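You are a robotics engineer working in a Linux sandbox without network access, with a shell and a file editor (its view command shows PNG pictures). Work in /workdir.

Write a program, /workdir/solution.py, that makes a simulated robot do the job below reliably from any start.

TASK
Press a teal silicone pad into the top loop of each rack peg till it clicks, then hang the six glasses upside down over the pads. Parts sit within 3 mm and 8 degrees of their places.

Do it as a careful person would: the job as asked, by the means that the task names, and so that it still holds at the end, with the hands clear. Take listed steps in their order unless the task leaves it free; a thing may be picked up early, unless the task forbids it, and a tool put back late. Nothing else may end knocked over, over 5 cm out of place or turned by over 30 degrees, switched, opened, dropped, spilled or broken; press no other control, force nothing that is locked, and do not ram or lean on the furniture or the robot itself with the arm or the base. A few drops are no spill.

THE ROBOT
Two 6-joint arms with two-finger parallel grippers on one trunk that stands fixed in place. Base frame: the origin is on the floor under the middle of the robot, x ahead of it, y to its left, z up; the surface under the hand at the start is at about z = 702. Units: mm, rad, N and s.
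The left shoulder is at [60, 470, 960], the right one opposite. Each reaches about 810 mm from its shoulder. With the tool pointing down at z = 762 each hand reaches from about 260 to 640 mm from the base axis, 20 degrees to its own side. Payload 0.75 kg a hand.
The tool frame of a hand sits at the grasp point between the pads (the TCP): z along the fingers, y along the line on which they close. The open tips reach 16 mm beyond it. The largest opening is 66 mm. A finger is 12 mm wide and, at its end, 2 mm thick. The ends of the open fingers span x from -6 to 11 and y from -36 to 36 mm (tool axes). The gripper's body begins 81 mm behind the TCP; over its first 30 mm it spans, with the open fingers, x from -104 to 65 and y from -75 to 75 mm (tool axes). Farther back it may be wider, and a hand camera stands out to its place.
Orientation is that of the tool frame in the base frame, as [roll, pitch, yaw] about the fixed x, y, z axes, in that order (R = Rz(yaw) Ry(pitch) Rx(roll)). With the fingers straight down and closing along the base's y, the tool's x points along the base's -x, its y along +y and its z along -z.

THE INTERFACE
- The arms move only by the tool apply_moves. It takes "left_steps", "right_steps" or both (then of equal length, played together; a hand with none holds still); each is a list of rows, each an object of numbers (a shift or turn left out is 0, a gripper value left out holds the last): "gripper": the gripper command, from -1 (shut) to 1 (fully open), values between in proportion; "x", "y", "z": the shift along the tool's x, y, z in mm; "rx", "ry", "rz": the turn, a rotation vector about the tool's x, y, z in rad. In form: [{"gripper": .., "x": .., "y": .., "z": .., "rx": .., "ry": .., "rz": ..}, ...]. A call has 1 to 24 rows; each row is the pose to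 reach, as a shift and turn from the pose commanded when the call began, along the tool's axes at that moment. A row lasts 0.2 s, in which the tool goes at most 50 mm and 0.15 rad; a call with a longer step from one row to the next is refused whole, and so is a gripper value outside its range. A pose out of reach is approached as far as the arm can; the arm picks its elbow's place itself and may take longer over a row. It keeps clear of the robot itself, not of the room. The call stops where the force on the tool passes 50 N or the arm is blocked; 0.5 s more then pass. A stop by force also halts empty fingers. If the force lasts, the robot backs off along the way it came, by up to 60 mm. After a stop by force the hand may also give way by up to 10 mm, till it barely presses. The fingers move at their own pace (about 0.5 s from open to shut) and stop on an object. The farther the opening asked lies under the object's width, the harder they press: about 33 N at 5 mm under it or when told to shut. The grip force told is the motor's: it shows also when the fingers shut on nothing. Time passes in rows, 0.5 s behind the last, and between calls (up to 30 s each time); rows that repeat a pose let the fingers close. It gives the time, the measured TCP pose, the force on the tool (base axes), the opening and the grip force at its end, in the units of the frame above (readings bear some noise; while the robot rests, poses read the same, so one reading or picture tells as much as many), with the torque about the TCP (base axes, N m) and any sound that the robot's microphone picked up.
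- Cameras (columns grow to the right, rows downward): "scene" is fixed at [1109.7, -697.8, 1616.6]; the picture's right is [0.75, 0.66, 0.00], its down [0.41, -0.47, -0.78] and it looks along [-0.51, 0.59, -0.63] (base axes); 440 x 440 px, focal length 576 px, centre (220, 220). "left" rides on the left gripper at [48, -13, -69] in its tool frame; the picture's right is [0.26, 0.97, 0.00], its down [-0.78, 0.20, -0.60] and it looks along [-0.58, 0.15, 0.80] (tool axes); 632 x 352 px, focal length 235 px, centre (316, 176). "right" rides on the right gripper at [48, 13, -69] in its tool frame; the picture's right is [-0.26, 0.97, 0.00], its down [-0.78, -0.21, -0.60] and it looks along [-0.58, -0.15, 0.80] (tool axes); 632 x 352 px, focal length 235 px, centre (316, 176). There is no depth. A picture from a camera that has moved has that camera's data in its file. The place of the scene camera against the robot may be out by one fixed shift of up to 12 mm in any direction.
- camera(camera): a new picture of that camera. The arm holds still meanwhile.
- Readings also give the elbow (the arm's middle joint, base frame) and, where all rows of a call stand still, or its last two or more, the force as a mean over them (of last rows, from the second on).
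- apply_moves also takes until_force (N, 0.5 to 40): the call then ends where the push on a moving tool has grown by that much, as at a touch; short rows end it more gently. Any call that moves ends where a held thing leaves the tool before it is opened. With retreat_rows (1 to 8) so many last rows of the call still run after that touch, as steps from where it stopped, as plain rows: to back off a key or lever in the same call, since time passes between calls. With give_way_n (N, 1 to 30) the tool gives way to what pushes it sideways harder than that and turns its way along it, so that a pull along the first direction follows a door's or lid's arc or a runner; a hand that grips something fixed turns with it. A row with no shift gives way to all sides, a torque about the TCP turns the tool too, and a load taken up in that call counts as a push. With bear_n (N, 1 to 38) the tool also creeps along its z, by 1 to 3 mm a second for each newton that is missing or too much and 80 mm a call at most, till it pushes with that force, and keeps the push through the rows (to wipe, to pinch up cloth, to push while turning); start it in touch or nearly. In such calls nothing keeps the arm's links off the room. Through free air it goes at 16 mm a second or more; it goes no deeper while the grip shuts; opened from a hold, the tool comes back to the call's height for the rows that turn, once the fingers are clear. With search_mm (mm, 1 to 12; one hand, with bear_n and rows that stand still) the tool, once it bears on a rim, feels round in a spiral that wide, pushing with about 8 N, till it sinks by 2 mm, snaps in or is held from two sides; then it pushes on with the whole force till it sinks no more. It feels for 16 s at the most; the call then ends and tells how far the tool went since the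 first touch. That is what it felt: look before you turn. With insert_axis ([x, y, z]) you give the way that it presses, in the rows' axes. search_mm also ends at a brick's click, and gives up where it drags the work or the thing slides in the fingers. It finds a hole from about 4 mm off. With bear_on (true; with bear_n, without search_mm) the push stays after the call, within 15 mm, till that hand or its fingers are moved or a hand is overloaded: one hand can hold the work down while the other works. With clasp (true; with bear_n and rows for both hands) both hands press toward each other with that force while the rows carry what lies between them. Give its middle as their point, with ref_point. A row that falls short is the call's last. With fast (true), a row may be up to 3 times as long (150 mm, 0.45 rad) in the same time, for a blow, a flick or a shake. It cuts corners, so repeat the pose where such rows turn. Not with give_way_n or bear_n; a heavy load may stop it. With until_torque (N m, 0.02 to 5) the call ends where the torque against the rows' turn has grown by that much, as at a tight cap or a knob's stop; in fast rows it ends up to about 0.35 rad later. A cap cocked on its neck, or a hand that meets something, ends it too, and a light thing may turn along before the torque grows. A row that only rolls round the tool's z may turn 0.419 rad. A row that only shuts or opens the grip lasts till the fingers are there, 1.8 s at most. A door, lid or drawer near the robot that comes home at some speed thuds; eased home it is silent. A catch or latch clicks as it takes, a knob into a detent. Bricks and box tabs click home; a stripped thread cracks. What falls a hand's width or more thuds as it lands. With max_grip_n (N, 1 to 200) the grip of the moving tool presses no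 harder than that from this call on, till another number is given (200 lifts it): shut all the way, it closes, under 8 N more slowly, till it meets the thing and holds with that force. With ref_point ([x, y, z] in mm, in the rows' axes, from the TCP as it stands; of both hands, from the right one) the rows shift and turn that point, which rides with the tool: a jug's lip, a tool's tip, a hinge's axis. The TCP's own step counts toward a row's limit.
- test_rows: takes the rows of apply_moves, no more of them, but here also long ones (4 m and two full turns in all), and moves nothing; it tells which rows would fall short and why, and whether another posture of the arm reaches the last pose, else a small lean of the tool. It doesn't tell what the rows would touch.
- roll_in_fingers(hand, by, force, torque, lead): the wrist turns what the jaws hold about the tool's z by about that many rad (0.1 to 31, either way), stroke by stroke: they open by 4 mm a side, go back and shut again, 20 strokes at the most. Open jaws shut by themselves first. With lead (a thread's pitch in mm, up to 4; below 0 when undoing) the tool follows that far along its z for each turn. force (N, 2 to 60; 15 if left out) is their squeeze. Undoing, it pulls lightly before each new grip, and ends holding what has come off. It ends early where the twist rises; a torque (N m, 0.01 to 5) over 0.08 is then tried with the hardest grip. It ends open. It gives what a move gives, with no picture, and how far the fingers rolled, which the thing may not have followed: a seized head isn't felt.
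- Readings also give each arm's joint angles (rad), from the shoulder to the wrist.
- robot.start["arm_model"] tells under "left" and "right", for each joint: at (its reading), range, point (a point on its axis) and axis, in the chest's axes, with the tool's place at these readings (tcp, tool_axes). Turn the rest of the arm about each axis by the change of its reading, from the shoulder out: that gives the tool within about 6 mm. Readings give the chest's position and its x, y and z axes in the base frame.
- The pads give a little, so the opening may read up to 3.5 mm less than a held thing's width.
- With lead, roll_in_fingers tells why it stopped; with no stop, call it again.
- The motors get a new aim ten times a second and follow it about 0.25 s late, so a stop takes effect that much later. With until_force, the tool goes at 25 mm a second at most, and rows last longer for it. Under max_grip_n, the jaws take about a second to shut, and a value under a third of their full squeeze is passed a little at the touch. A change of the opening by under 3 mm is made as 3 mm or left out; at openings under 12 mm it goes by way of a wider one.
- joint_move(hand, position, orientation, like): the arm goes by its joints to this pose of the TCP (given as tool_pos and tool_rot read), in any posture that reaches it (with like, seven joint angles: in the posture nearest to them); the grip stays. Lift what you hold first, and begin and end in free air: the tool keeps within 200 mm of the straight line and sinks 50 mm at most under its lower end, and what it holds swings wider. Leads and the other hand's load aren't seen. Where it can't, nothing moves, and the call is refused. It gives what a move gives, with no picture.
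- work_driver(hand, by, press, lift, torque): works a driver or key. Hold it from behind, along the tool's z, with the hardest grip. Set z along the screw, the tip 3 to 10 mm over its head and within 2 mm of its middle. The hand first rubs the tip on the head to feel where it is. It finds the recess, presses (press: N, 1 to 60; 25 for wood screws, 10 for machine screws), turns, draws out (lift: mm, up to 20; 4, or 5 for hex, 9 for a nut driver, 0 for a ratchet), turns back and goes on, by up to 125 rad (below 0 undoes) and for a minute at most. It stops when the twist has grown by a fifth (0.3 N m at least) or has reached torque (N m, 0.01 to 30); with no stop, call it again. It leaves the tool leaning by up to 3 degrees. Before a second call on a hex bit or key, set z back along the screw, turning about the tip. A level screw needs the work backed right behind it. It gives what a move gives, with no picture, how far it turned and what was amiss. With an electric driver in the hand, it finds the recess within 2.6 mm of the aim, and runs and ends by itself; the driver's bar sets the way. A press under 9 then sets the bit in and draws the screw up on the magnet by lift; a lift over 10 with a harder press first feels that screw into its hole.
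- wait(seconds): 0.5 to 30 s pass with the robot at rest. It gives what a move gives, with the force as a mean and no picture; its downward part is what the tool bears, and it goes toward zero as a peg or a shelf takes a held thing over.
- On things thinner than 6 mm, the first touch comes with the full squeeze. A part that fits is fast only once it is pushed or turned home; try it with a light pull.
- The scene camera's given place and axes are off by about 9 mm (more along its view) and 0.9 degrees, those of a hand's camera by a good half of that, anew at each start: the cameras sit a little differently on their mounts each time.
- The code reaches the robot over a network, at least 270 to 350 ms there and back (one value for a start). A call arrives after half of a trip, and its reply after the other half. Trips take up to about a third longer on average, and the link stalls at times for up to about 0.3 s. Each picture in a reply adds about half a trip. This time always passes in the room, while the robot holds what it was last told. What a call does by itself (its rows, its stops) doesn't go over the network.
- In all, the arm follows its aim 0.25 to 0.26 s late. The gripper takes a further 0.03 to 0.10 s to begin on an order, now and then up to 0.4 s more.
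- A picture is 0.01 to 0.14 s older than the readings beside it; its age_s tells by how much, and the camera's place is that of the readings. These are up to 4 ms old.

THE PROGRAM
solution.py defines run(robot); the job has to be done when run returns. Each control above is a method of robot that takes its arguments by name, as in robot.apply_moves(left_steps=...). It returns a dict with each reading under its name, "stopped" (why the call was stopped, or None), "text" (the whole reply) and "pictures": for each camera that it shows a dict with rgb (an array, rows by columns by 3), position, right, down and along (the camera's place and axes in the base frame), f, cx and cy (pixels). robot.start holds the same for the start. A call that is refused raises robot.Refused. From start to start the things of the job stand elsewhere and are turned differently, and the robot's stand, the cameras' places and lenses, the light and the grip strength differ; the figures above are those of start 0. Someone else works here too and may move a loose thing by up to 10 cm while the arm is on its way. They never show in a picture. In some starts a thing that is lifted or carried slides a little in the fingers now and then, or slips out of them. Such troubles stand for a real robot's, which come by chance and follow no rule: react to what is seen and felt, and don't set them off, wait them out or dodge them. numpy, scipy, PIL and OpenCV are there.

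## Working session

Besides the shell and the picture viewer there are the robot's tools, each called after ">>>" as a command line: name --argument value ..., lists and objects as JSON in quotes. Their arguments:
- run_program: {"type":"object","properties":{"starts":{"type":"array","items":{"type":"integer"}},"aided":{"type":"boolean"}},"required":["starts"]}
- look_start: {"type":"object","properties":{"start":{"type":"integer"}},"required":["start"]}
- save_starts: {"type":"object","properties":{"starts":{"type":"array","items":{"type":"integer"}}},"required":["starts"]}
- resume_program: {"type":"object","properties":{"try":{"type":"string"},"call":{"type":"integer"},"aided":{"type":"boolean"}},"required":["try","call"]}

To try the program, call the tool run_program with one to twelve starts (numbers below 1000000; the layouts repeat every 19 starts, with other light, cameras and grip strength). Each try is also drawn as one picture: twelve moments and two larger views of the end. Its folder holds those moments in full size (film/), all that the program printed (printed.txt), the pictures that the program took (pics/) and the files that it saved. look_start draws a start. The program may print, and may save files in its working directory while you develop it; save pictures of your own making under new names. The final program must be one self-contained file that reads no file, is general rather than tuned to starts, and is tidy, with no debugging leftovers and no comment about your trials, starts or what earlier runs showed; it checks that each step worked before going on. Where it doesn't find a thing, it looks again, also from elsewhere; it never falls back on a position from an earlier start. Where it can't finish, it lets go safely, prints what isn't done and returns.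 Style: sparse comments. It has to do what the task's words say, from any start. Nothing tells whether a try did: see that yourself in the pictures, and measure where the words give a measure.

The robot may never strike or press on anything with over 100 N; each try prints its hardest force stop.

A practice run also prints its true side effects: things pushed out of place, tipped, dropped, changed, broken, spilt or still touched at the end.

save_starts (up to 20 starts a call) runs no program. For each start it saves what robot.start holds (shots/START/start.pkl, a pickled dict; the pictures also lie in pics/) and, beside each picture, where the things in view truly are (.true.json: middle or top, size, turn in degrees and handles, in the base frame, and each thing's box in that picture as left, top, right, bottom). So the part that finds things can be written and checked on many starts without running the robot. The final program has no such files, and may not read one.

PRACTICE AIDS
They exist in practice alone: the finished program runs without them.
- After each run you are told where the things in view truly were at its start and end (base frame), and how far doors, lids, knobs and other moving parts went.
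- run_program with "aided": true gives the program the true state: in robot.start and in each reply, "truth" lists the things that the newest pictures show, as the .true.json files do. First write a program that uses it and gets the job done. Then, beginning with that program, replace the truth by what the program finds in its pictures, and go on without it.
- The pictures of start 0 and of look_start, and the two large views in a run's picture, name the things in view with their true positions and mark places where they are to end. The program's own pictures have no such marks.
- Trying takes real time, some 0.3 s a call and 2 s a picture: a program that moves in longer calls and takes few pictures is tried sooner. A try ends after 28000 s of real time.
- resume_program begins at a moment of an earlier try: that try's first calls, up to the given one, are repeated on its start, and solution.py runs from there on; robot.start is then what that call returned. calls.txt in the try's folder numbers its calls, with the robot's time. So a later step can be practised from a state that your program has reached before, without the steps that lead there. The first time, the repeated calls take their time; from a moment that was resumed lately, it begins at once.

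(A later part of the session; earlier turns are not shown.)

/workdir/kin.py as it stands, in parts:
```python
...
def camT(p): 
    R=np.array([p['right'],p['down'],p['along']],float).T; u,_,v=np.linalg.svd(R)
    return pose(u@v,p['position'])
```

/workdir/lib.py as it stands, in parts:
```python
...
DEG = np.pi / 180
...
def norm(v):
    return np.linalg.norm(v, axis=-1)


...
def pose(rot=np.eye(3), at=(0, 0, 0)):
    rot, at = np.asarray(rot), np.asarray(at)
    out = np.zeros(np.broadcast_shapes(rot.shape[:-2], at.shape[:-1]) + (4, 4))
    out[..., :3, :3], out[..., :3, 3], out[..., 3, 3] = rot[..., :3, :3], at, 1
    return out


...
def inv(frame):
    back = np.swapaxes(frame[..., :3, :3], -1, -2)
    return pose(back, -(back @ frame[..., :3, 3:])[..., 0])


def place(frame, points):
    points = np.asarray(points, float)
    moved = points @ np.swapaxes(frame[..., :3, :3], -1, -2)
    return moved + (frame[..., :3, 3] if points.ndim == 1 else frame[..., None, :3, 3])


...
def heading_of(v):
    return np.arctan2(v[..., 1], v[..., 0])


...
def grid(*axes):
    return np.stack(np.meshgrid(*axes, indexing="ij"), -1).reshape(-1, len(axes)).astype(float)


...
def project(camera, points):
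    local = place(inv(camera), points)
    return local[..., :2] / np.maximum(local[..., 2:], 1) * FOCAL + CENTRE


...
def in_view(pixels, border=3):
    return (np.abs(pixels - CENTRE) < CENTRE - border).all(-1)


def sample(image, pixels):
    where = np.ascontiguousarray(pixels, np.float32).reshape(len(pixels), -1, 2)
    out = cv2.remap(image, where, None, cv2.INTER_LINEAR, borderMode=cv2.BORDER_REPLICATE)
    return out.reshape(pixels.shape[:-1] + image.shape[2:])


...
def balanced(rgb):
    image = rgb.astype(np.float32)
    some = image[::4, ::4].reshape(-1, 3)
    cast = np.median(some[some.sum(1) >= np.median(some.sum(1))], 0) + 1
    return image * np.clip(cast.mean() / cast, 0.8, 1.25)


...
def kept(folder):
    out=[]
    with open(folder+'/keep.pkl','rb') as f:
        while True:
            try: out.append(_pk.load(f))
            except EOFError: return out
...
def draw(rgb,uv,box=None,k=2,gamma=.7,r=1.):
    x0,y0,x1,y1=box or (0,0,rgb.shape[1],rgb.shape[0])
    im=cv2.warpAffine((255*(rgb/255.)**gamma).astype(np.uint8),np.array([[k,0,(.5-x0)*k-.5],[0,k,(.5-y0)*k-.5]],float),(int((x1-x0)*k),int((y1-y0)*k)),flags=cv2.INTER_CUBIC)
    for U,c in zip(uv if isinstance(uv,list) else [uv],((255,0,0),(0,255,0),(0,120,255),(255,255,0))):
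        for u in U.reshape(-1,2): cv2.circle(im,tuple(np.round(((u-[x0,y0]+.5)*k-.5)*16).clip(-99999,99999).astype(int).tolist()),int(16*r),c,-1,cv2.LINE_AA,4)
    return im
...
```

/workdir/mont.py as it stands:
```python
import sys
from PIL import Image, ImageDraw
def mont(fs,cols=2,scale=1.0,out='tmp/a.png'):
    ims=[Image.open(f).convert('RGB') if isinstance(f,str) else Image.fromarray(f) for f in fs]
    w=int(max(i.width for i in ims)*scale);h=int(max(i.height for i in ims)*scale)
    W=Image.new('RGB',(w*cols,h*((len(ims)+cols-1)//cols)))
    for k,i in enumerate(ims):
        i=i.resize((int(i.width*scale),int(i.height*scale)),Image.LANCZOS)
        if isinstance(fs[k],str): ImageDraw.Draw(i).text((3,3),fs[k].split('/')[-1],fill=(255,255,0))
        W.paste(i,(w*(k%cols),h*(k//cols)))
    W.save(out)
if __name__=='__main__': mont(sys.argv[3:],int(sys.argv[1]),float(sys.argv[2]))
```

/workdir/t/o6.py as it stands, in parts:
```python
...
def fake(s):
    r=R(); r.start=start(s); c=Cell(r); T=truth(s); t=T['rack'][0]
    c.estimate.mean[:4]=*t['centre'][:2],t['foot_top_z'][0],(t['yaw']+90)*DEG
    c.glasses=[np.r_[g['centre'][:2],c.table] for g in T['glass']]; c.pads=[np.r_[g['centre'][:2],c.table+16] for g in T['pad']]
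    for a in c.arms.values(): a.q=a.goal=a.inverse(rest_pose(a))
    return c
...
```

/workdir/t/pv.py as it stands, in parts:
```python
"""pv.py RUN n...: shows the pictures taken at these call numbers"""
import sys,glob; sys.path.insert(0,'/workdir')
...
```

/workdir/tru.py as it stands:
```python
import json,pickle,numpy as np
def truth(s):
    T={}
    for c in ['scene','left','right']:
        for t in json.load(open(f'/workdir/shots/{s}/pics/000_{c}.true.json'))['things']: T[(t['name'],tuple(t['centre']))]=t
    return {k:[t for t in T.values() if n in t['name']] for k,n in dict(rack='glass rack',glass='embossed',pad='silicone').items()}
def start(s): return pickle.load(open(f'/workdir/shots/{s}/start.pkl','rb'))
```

View /workdir/tmp/a.png

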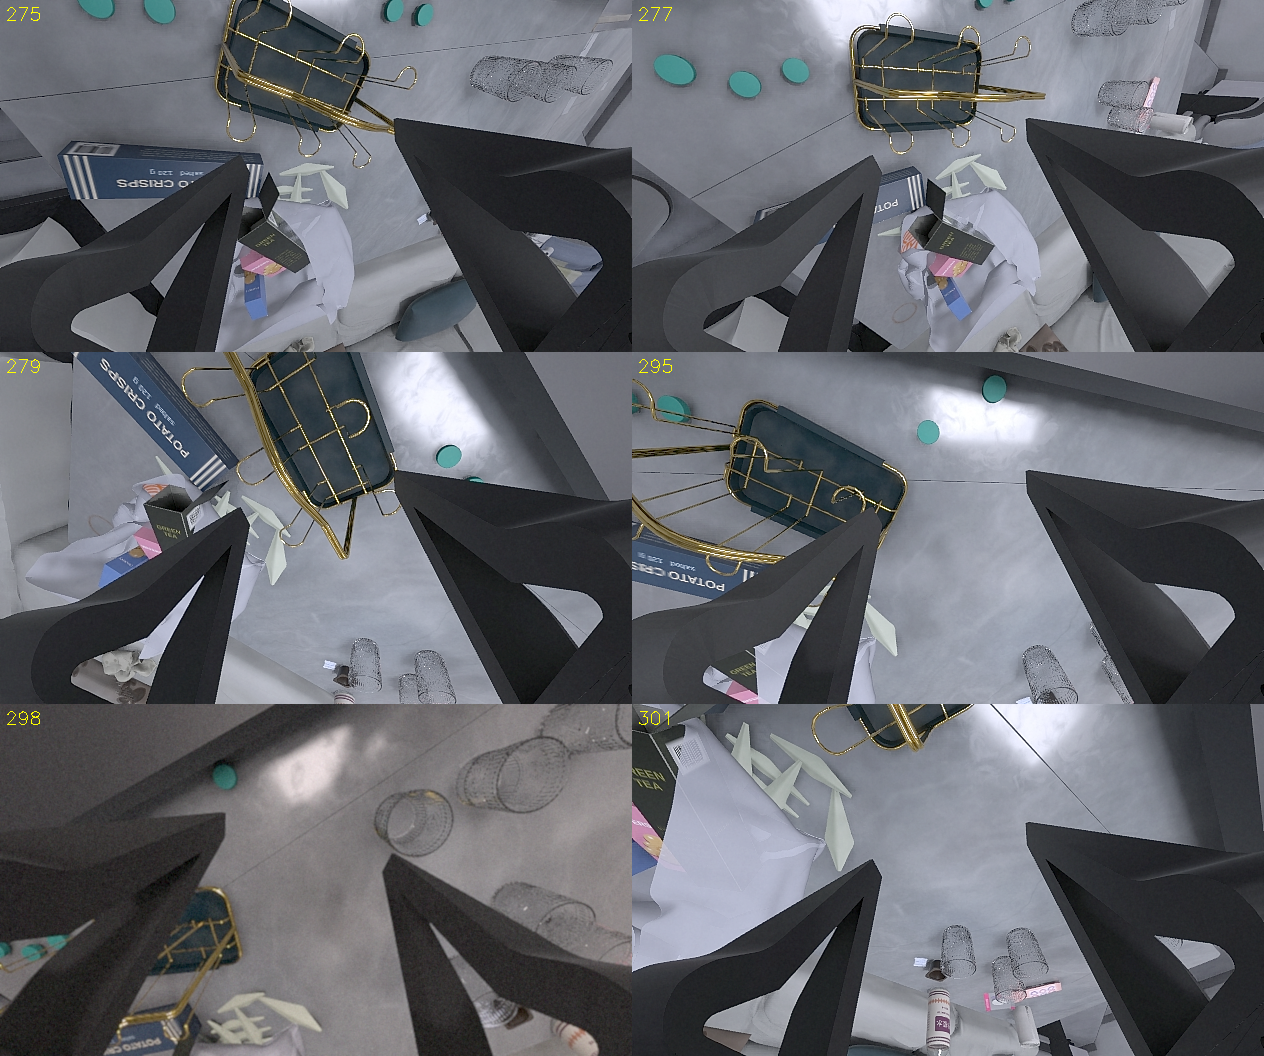

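```bash
cd /workdir && cat t/e23.py t/o17.py; cat > t/o19.py <<'EOF'
import sys; sys.path.insert(0,'/workdir')
from lib import *
from mont import mont
d=sys.argv[1]
K=[k for k in kept('/workdir/runs/'+d) if k['tag']=='survey']
print(K[0].keys(),len(K))
for k in K: print(k['n'],k['view'][1][:3,3].round(),[(t['name'][:3],t['centre'],t['tilt']) for t in k['truth'] if t['name'][:3] in('emb','sil') and t['tilt']>10])
EOF
python t/o19.py 058_start5 | cut -c1-260
```

```text
def _run(robot):
    cell=Cell(robot); views=cell.calibrate(); gauge(cell); cell.survey(views); cell.way=plan_slide(cell); SAVE(cell)
    L,R=cell.left,cell.right; rnd=np.random.default_rng(int(cell.table*100))
    def fling(arm,to,width,speed):
        tools=shift(to)@turn(2,SPINS)@pose(arm.tool); t=cell.choose_low(arm,tools,width)
        cell.travel(arm,t); d=unit(SHOULDER[arm.side]-to)[[1,0,2]]*[1,-1,0]*rnd.choice([-1,1])
        path=arm.pace(arm.inverse(blend(arm.tool,shift(d*speed*.6)@arm.tool,np.linspace(0,1,9))),speed)
        o=inv(links(arm.side,arm.q)[2]); rows=[dict(zip(("rx","ry","rz","x","y","z"),untwist(o@links(arm.side,q)[2]).tolist())) for q in path]
        rows[2]['gripper']=2*width/66-1; arm.read(robot.apply_moves(**{arm.side+'_steps':rows})); arm.pad=arm.glass=None
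        robot.wait(seconds=4); robot.camera(camera='scene')
    for k in range(6):
        try:
            arm=take_pad(cell,int(np.argmin(nearest(cell.pads,SHOULDER['right'])))); to=np.array([330+30*(k%2),-420+60*k,cell.table+(140,240)[k%2]])
            fling(arm,to,50,(200,200,100,100,20,20)[k]); LOG('DROP pad',to,[(t['centre'],t.get('tilt')) for t in things('silicone')])
        except Exception as e: LOG('x',e)
    for k in range(3):
        try:
            arm=take_glass(cell,int(np.argmin(nearest(cell.glasses,(350,150,0))))); to=arm.tool[:3,3]+100*Z
            fling(arm,to,30,100); LOG('DROP glass',to,[(t['centre'],t.get('tilt')) for t in things('embossed')])
        except Exception as e: LOG('x',e)
    SAVE(cell)
    for target in grid([270, 450, 650], [-430, -230, -30, 130, 320, 510], [cell.table + 50])[np.argsort(np.tile(np.arange(6),3),kind='stable')]:
        arm = L if target[1] > 0 else R; out = (target - SHOULDER[arm.side]) * [1, 1, 0]
        v=cell.view(arm, target - unit(out) * max(norm(out) - 470, 0) + 340 * Z, target)
        if v: KEEP('survey',view=v,size=cell.size,table=cell.table,rack=cell.rack)
    park(cell)
import sys,pickle; sys.path.insert(0,'/workdir'); sys.path.insert(0,'/workdir/t')
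from o6 import *
def offline(folder,n,s=0):
    d=pickle.load(open('/workdir/runs/%s/state_%d.pkl'%(folder,n),'rb')); cell=fake(s)
    for s,a in cell.arms.items(): vars(a).update(d['arms'][s])
    vars(cell.estimate).update(d['estimate']); vars(cell).update({k:v for k,v in d.items() if k not in ('arms','left','right','estimate','_W')}); return cell
if __name__=='__main__':
    import o14
    c=offline('055_start13',140)
    def follow(self,path,loaded=False,rest=2,width=None):
        self.q=self.goal=path[-1]
        if width is not None: self.width=width
        if len(path)>25 and self.pad is not None:
            for i,q in enumerate(path):
                P=self.forward(q)@self.pad
                if i%3==0: print(i,P[:3,3].round(),angle_between(P[:3,2],Z)/DEG)
    Arm.follow=follow
    set_aside(c,o14.pick(c,1))
dict_keys(['view', 'size', 'table', 'rack', 'tag', 'n', 'truth', 'W']) 18
184 [ 270. -430. 1101.] [('emb', [234.0, 268.0, 747.0], 87), ('emb', [415.0, 289.0, 747.0], 87), ('sil', [390.0, -143.0, 716.0], 180), ('sil', [395.0, -535.0, 716.0], 180), ('sil', [386.0, -240.0, 725.0], 90), ('sil', [363.0, -170.0, 716.0], 180)]
186 [ 449. -429. 1095.] [('emb', [234.0, 268.0, 747.0], 87), ('emb', [415.0, 289.0, 747.0], 87), ('sil', [390.0, -143.0, 716.0], 180), ('sil', [395.0, -535.0, 716.0], 180), ('sil', [386.0, -240.0, 725.0], 90), ('sil', [363.0, -170.0, 716.0], 180)]
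188 [ 530. -439. 1100.] [('emb', [234.0, 268.0, 747.0], 87), ('emb', [415.0, 289.0, 747.0], 87), ('sil', [390.0, -143.0, 716.0], 180), ('sil', [386.0, -240.0, 725.0], 90), ('sil', [363.0, -170.0, 716.0], 180)]
190 [ 271. -229. 1100.] [('emb', [235.0, 268.0, 746.0], 87), ('emb', [415.0, 289.0, 747.0], 87), ('sil', [390.0, -143.0, 716.0], 180), ('sil', [386.0, -240.0, 725.0], 90), ('sil', [363.0, -170.0, 716.0], 180)]
192 [ 449. -230. 1100.] [('emb', [234.0, 267.0, 746.0], 87), ('emb', [415.0, 289.0, 747.0], 87), ('sil', [390.0, -143.0, 716.0], 180), ('sil', [386.0, -240.0, 725.0], 90), ('sil', [363.0, -170.0, 716.0], 180)]
194 [ 496. -294. 1099.] [('emb', [234.0, 267.0, 746.0], 87), ('emb', [415.0, 289.0, 747.0], 87), ('sil', [390.0, -143.0, 716.0], 180), ('sil', [386.0, -240.0, 725.0], 90), ('sil', [363.0, -170.0, 716.0], 180)]
196 [ 262.  -44. 1099.] [('emb', [234.0, 267.0, 746.0], 87), ('emb', [415.0, 289.0, 747.0], 87), ('sil', [390.0, -143.0, 716.0], 180), ('sil', [386.0, -240.0, 725.0], 90), ('sil', [363.0, -170.0, 716.0], 180)]
198 [ 373. -118. 1101.] [('emb', [234.0, 267.0, 746.0], 87), ('emb', [415.0, 289.0, 747.0], 87), ('sil', [390.0, -143.0, 716.0], 180), ('sil', [386.0, -240.0, 725.0], 90), ('sil', [363.0, -170.0, 716.0], 180)]
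200 [ 437. -189. 1099.] [('emb', [234.0, 267.0, 746.0], 87), ('emb', [415.0, 289.0, 747.0], 87), ('sil', [390.0, -143.0, 716.0], 180), ('sil', [386.0, -240.0, 725.0], 90), ('sil', [363.0, -170.0, 716.0], 180)]
203 [ 269.  131. 1098.] [('emb', [234.0, 267.0, 746.0], 87), ('emb', [415.0, 289.0, 747.0], 87), ('sil', [390.0, -143.0, 716.0], 180), ('sil', [395.0, -535.0, 716.0], 180), ('sil', [386.0, -240.0, 725.0], 90), ('sil', [363.0, -170.0, 716.0], 180)]
205 [ 415.  164. 1099.] [('emb', [234.0, 267.0, 746.0], 87), ('emb', [415.0, 289.0, 747.0], 87), ('sil', [390.0, -143.0, 716.0], 180), ('sil', [386.0, -240.0, 725.0], 90), ('sil', [363.0, -170.0, 716.0], 180)]
207 [ 468.  232. 1098.] [('emb', [234.0, 267.0, 746.0], 87), ('emb', [415.0, 289.0, 747.0], 87), ('sil', [390.0, -143.0, 716.0], 180), ('sil', [386.0, -240.0, 725.0], 90), ('sil', [363.0, -170.0, 716.0], 180)]
209 [ 271.  320. 1101.] [('emb', [234.0, 267.0, 746.0], 87), ('emb', [415.0, 289.0, 747.0], 87), ('sil', [390.0, -143.0, 716.0], 180), ('sil', [386.0, -240.0, 725.0], 90), ('sil', [363.0, -170.0, 716.0], 180)]
211 [ 448.  321. 1098.] [('emb', [234.0, 267.0, 746.0], 87), ('emb', [415.0, 289.0, 747.0], 87), ('sil', [390.0, -143.0, 716.0], 180), ('sil', [386.0, -240.0, 725.0], 90), ('sil', [363.0, -170.0, 716.0], 180)]
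213 [ 515.  354. 1100.] [('emb', [234.0, 267.0, 746.0], 87), ('emb', [415.0, 289.0, 747.0], 87), ('sil', [390.0, -143.0, 716.0], 180), ('sil', [386.0, -240.0, 725.0], 90), ('sil', [363.0, -170.0, 716.0], 180)]
215 [ 273.  511. 1100.] [('emb', [234.0, 267.0, 746.0], 87), ('emb', [415.0, 289.0, 747.0], 87), ('sil', [390.0, -143.0, 716.0], 180), ('sil', [386.0, -240.0, 725.0], 90), ('sil', [363.0, -170.0, 716.0], 180)]
217 [ 448.  510. 1098.] [('emb', [234.0, 267.0, 746.0], 87), ('emb', [415.0, 289.0, 747.0], 87), ('sil', [390.0, -143.0, 716.0], 180), ('sil', [386.0, -240.0, 725.0], 90), ('sil', [363.0, -170.0, 716.0], 180)]
219 [ 530.  502. 1100.] [('emb', [234.0, 267.0, 746.0], 87), ('emb', [415.0, 289.0, 747.0], 87), ('sil', [390.0, -143.0, 716.0], 180), ('sil', [386.0, -240.0, 725.0], 90), ('sil', [363.0, -170.0, 716.0], 180)]
```

```bash
cd /workdir && cat > t/o19.py <<'EOF'
import sys; sys.path.insert(0,'/workdir')
from lib import *
from mont import mont
d=sys.argv[1]; ns=[int(a) for a in sys.argv[2:]]
ims=[]
for k in kept('/workdir/runs/'+d):
    if k['tag']=='survey' and k['n'] in ns:
        rgb,cam,_=k['view']; ys=np.arange(-600,700,25)
        P=[grid([180],ys,[k['table']]),grid([182],ys,[835]),grid([130],ys,[k['table']])]
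        ims.append(draw(rgb,[project(cam,p[place(inv(cam),p)[:,2]>20]) for p in P],k=1.4,r=1.2))
mont(ims,2)
EOF
python t/o19.py 058_start5 190 196 203 211
```

```text
(no output)
```

View /workdir/tmp/a.png

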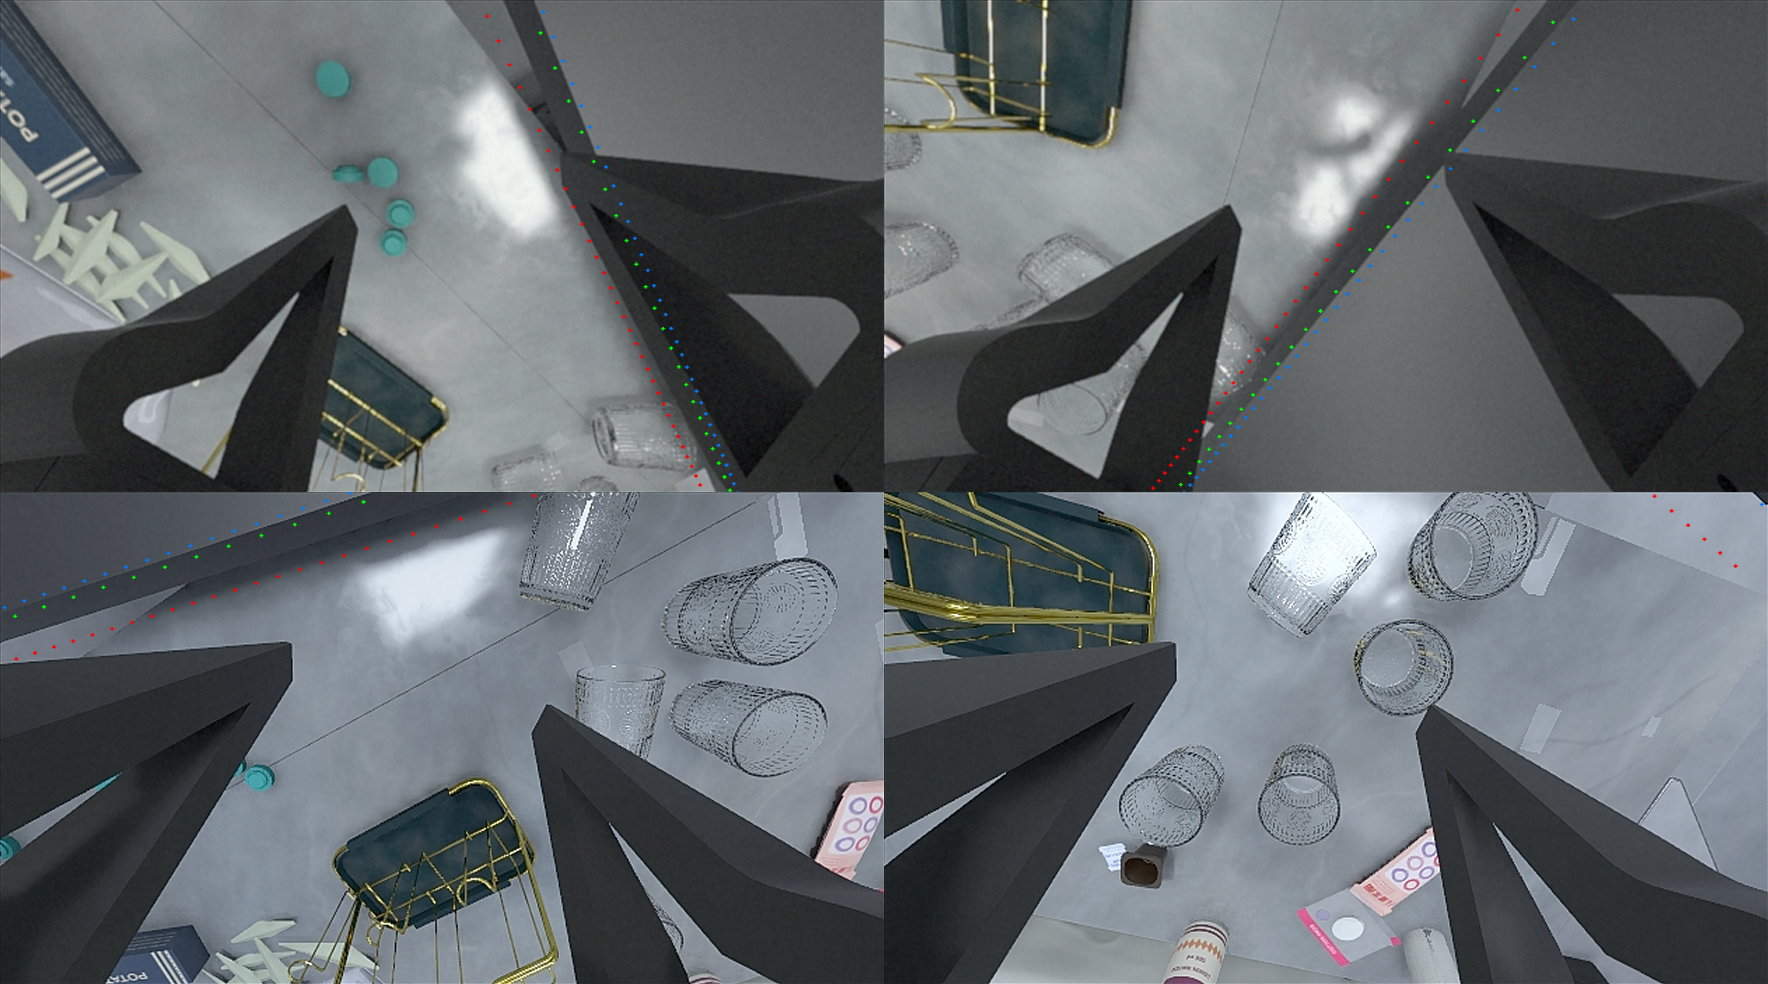

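```bash
cd /workdir && cat > t/o20.py <<'EOF'
import sys; sys.path.insert(0,'/workdir')
from lib import *
from mont import mont
ims=[]
for d in sys.argv[1:]:
    K=[k for k in kept('/workdir/runs/'+d) if k['tag']=='survey']
    xs=np.arange(0,1000,2.); ys=np.arange(-900,900,2.); P=grid(xs,ys,[K[0]['table']]).reshape(len(xs),len(ys),3)
    acc=0;ws=1e-30
    for k in K:
        rgb,cam,hid=k['view']; px=project(cam,P); ok=in_view(px)&(place(inv(cam),P)[...,2]>20)&(sample(np.float32(hid),px)<.5)
        w=ok*np.exp(-norm(P[...,:2]-cam[:2,3])/25); acc=acc+w[...,None]*sample(balanced(rgb),px); ws=ws+w
    im=(255*np.clip(acc/ws[...,None]/255,0,1)**.7).astype(np.uint8)
    for x in range(0,1000,100):
        for y in range(-900,900,100): cv2.circle(im,((y+900)//2,x//2),2 if x%500 or y%500 else 4,(255,0,0),-1)
    print(d,K[0]['rack'][:2,3],heading_of(K[0]['rack'][:3,0])/DEG)
    ims.append(im)
mont(ims,2)
EOF
python t/o20.py 058_start5 058_start7 058_start10; cat t/o6.py | head -40
```

```text
058_start5 [573.99  34.85] 16.030319937443167
058_start7 [578.74 -61.81] 6.5063062285673405
058_start10 [564.25  53.54] 9.834707009064132
import sys,time; sys.path.insert(0,'/workdir'); sys.path.insert(0,'/workdir/t')
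from lib import *
import lib
from tru import truth,start
from lay import base,P
class R: pass
def fake(s):
    r=R(); r.start=start(s); c=Cell(r); T=truth(s); t=T['rack'][0]
    c.estimate.mean[:4]=*t['centre'][:2],t['foot_top_z'][0],(t['yaw']+90)*DEG
    c.glasses=[np.r_[g['centre'][:2],c.table] for g in T['glass']]; c.pads=[np.r_[g['centre'][:2],c.table+16] for g in T['pad']]
    for a in c.arms.values(): a.q=a.goal=a.inverse(rest_pose(a))
    return c
if __name__=='__main__':
  ims=[]; lib._S['quiet']=True
  for s in range(19):
    c=fake(s); way=plan_slide(c); im=base(s); out=np.vstack([ring(32,0,16)[i*4:i*4+5]+np.multiply(q,(55,100,0)) for i,q in enumerate(((1,1,0),(-1,1,0),(-1,-1,0),(1,-1,0)))])
    L=[]
    for p in list(c.pads):
        keep=c.pads; c.pads=[q for q in keep if q is not p]; T,lean=pad_grips(c,p); g=choose_low(c,c.right,T,52,50*lean); c.pads=keep; L.append(None if g is None else round(angle_between(g[:3,2],-Z)/DEG))
    for w in way[[7,9,11,13,15]]: cv2.polylines(im,[np.array([P(b) for b in place(w,out)])],True,(200,150,0))
    c.pads=[]; H=[]; like=None
    for i,w in enumerate(way[[0,7,9,11,13,15]]):
        c.right.width=30 if i==0 else 4
        try: like=post_grip(c,w,POST_IN_TOOL,like); H.append('%.0f/%.2f'%(heading_of(like[:3,2])/DEG,c.right.leeway(like)))
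        except Failed: H.append('--')
    print(s,way[-1][:2,3].round(),round(heading_of(way[-1][:3,0])/DEG),round(norm((place(way[-1],LOOPS)-SHOULDER['right'])[:,:2]).max()),*H,L)
    ims.append(im)
  from mont import mont
  mont(ims,4)
```

View /workdir/tmp/a.png

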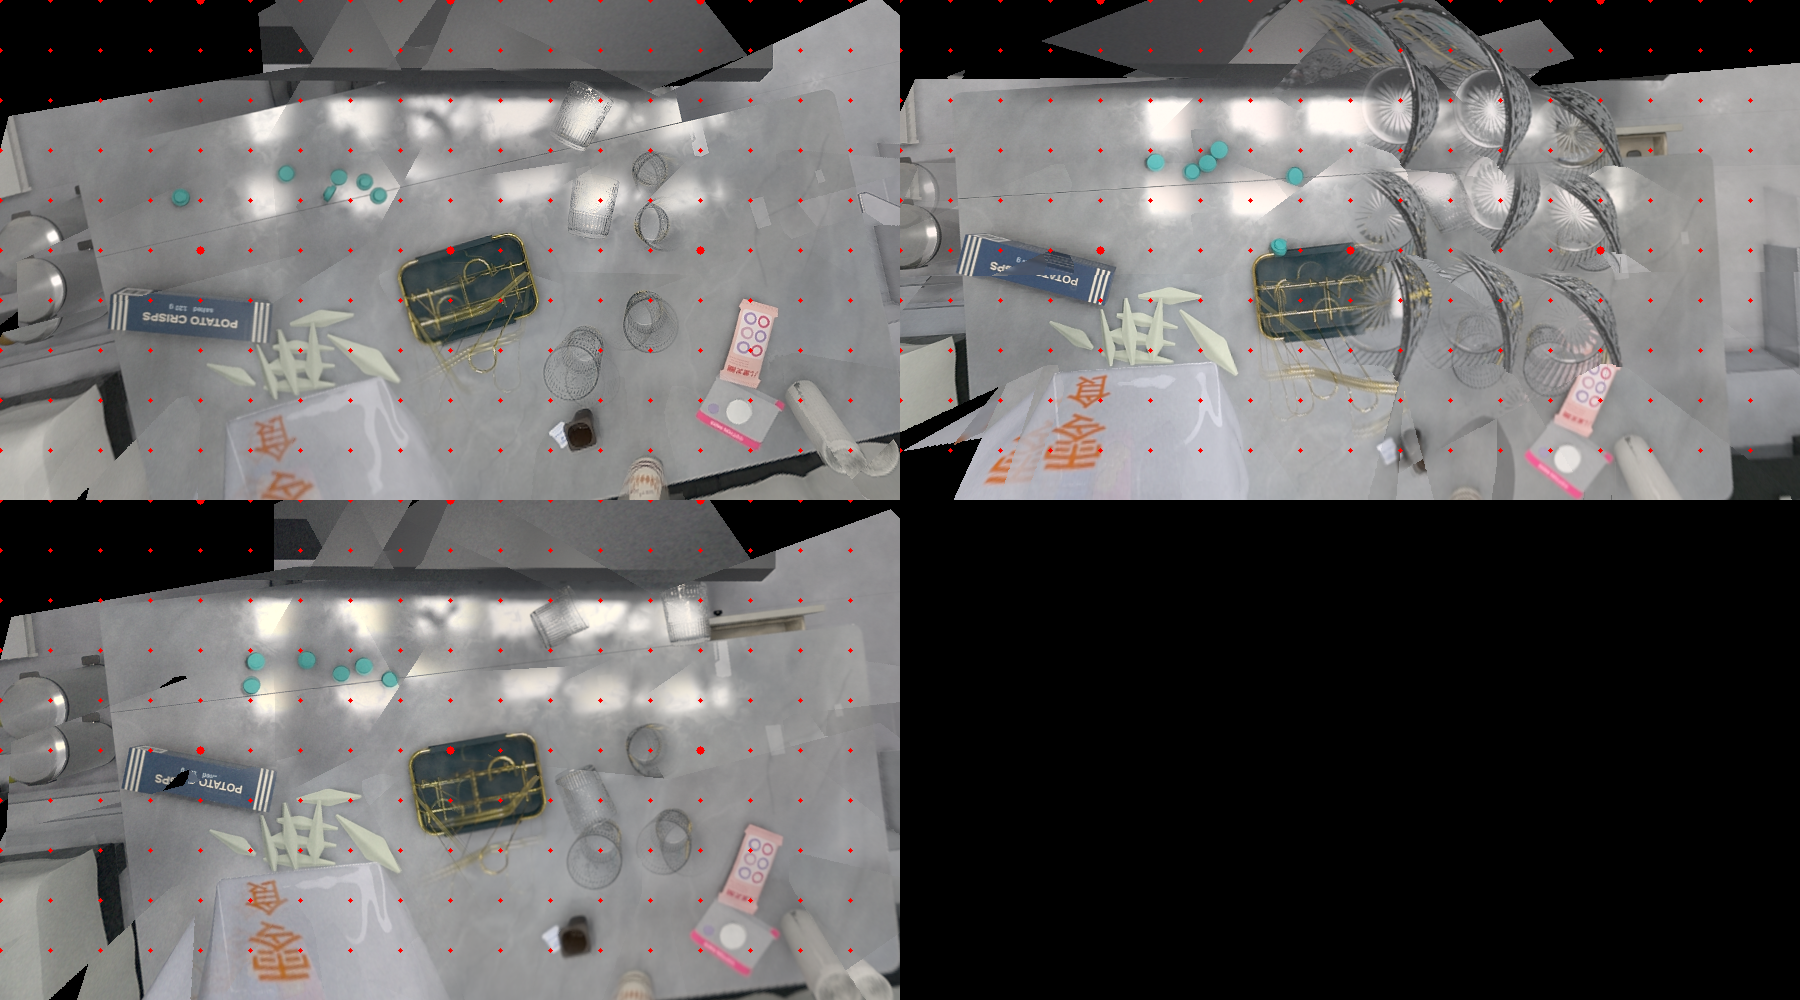

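```bash
cd /workdir && cat tru.py | head -30; cat > t/o21.py <<'EOF'
import sys; sys.path.insert(0,'/workdir'); sys.path.insert(0,'/workdir/t')
from o6 import *
from mont import mont
ims=[]
for s in map(int,sys.argv[1:]):
    c=fake(s); S=start(s); k=2.5
    xs=np.arange(50,650,k); ys=np.arange(-750,350,k); P=grid(xs,ys,[c.table]).reshape(len(xs),len(ys),3)
    p=S['pictures']['scene']; cam=pose(np.c_[p['right'],p['down'],p['along']],p['position']); L=place(inv(cam),P); px=L[...,:2]/L[...,2:]*p['f']+[p['cx']-.5,p['cy']-.5]
    im=sample(np.float32(p['rgb']),px)*((px>0)&(px<439)).all(-1)[...,None]
    im=(255*np.clip(im/np.percentile(im,97),0,1)**.8).astype(np.uint8)
    for x in range(100,650,100):
        for y in range(-700,350,100): cv2.circle(im,(int((y+750)/k),int((x-50)/k)),1 if (x-200)%500 or y%500 else 3,(255,0,0),-1)
    cv2.putText(im,str(s),(5,20),0,.6,(255,255,0)); ims.append(im)
mont(ims,4)
EOF
python t/o21.py $(seq 0 18)
```

```text
import json,pickle,numpy as np
def truth(s):
    T={}
    for c in ['scene','left','right']:
        for t in json.load(open(f'/workdir/shots/{s}/pics/000_{c}.true.json'))['things']: T[(t['name'],tuple(t['centre']))]=t
    return {k:[t for t in T.values() if n in t['name']] for k,n in dict(rack='glass rack',glass='embossed',pad='silicone').items()}
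def start(s): return pickle.load(open(f'/workdir/shots/{s}/start.pkl','rb'))
```

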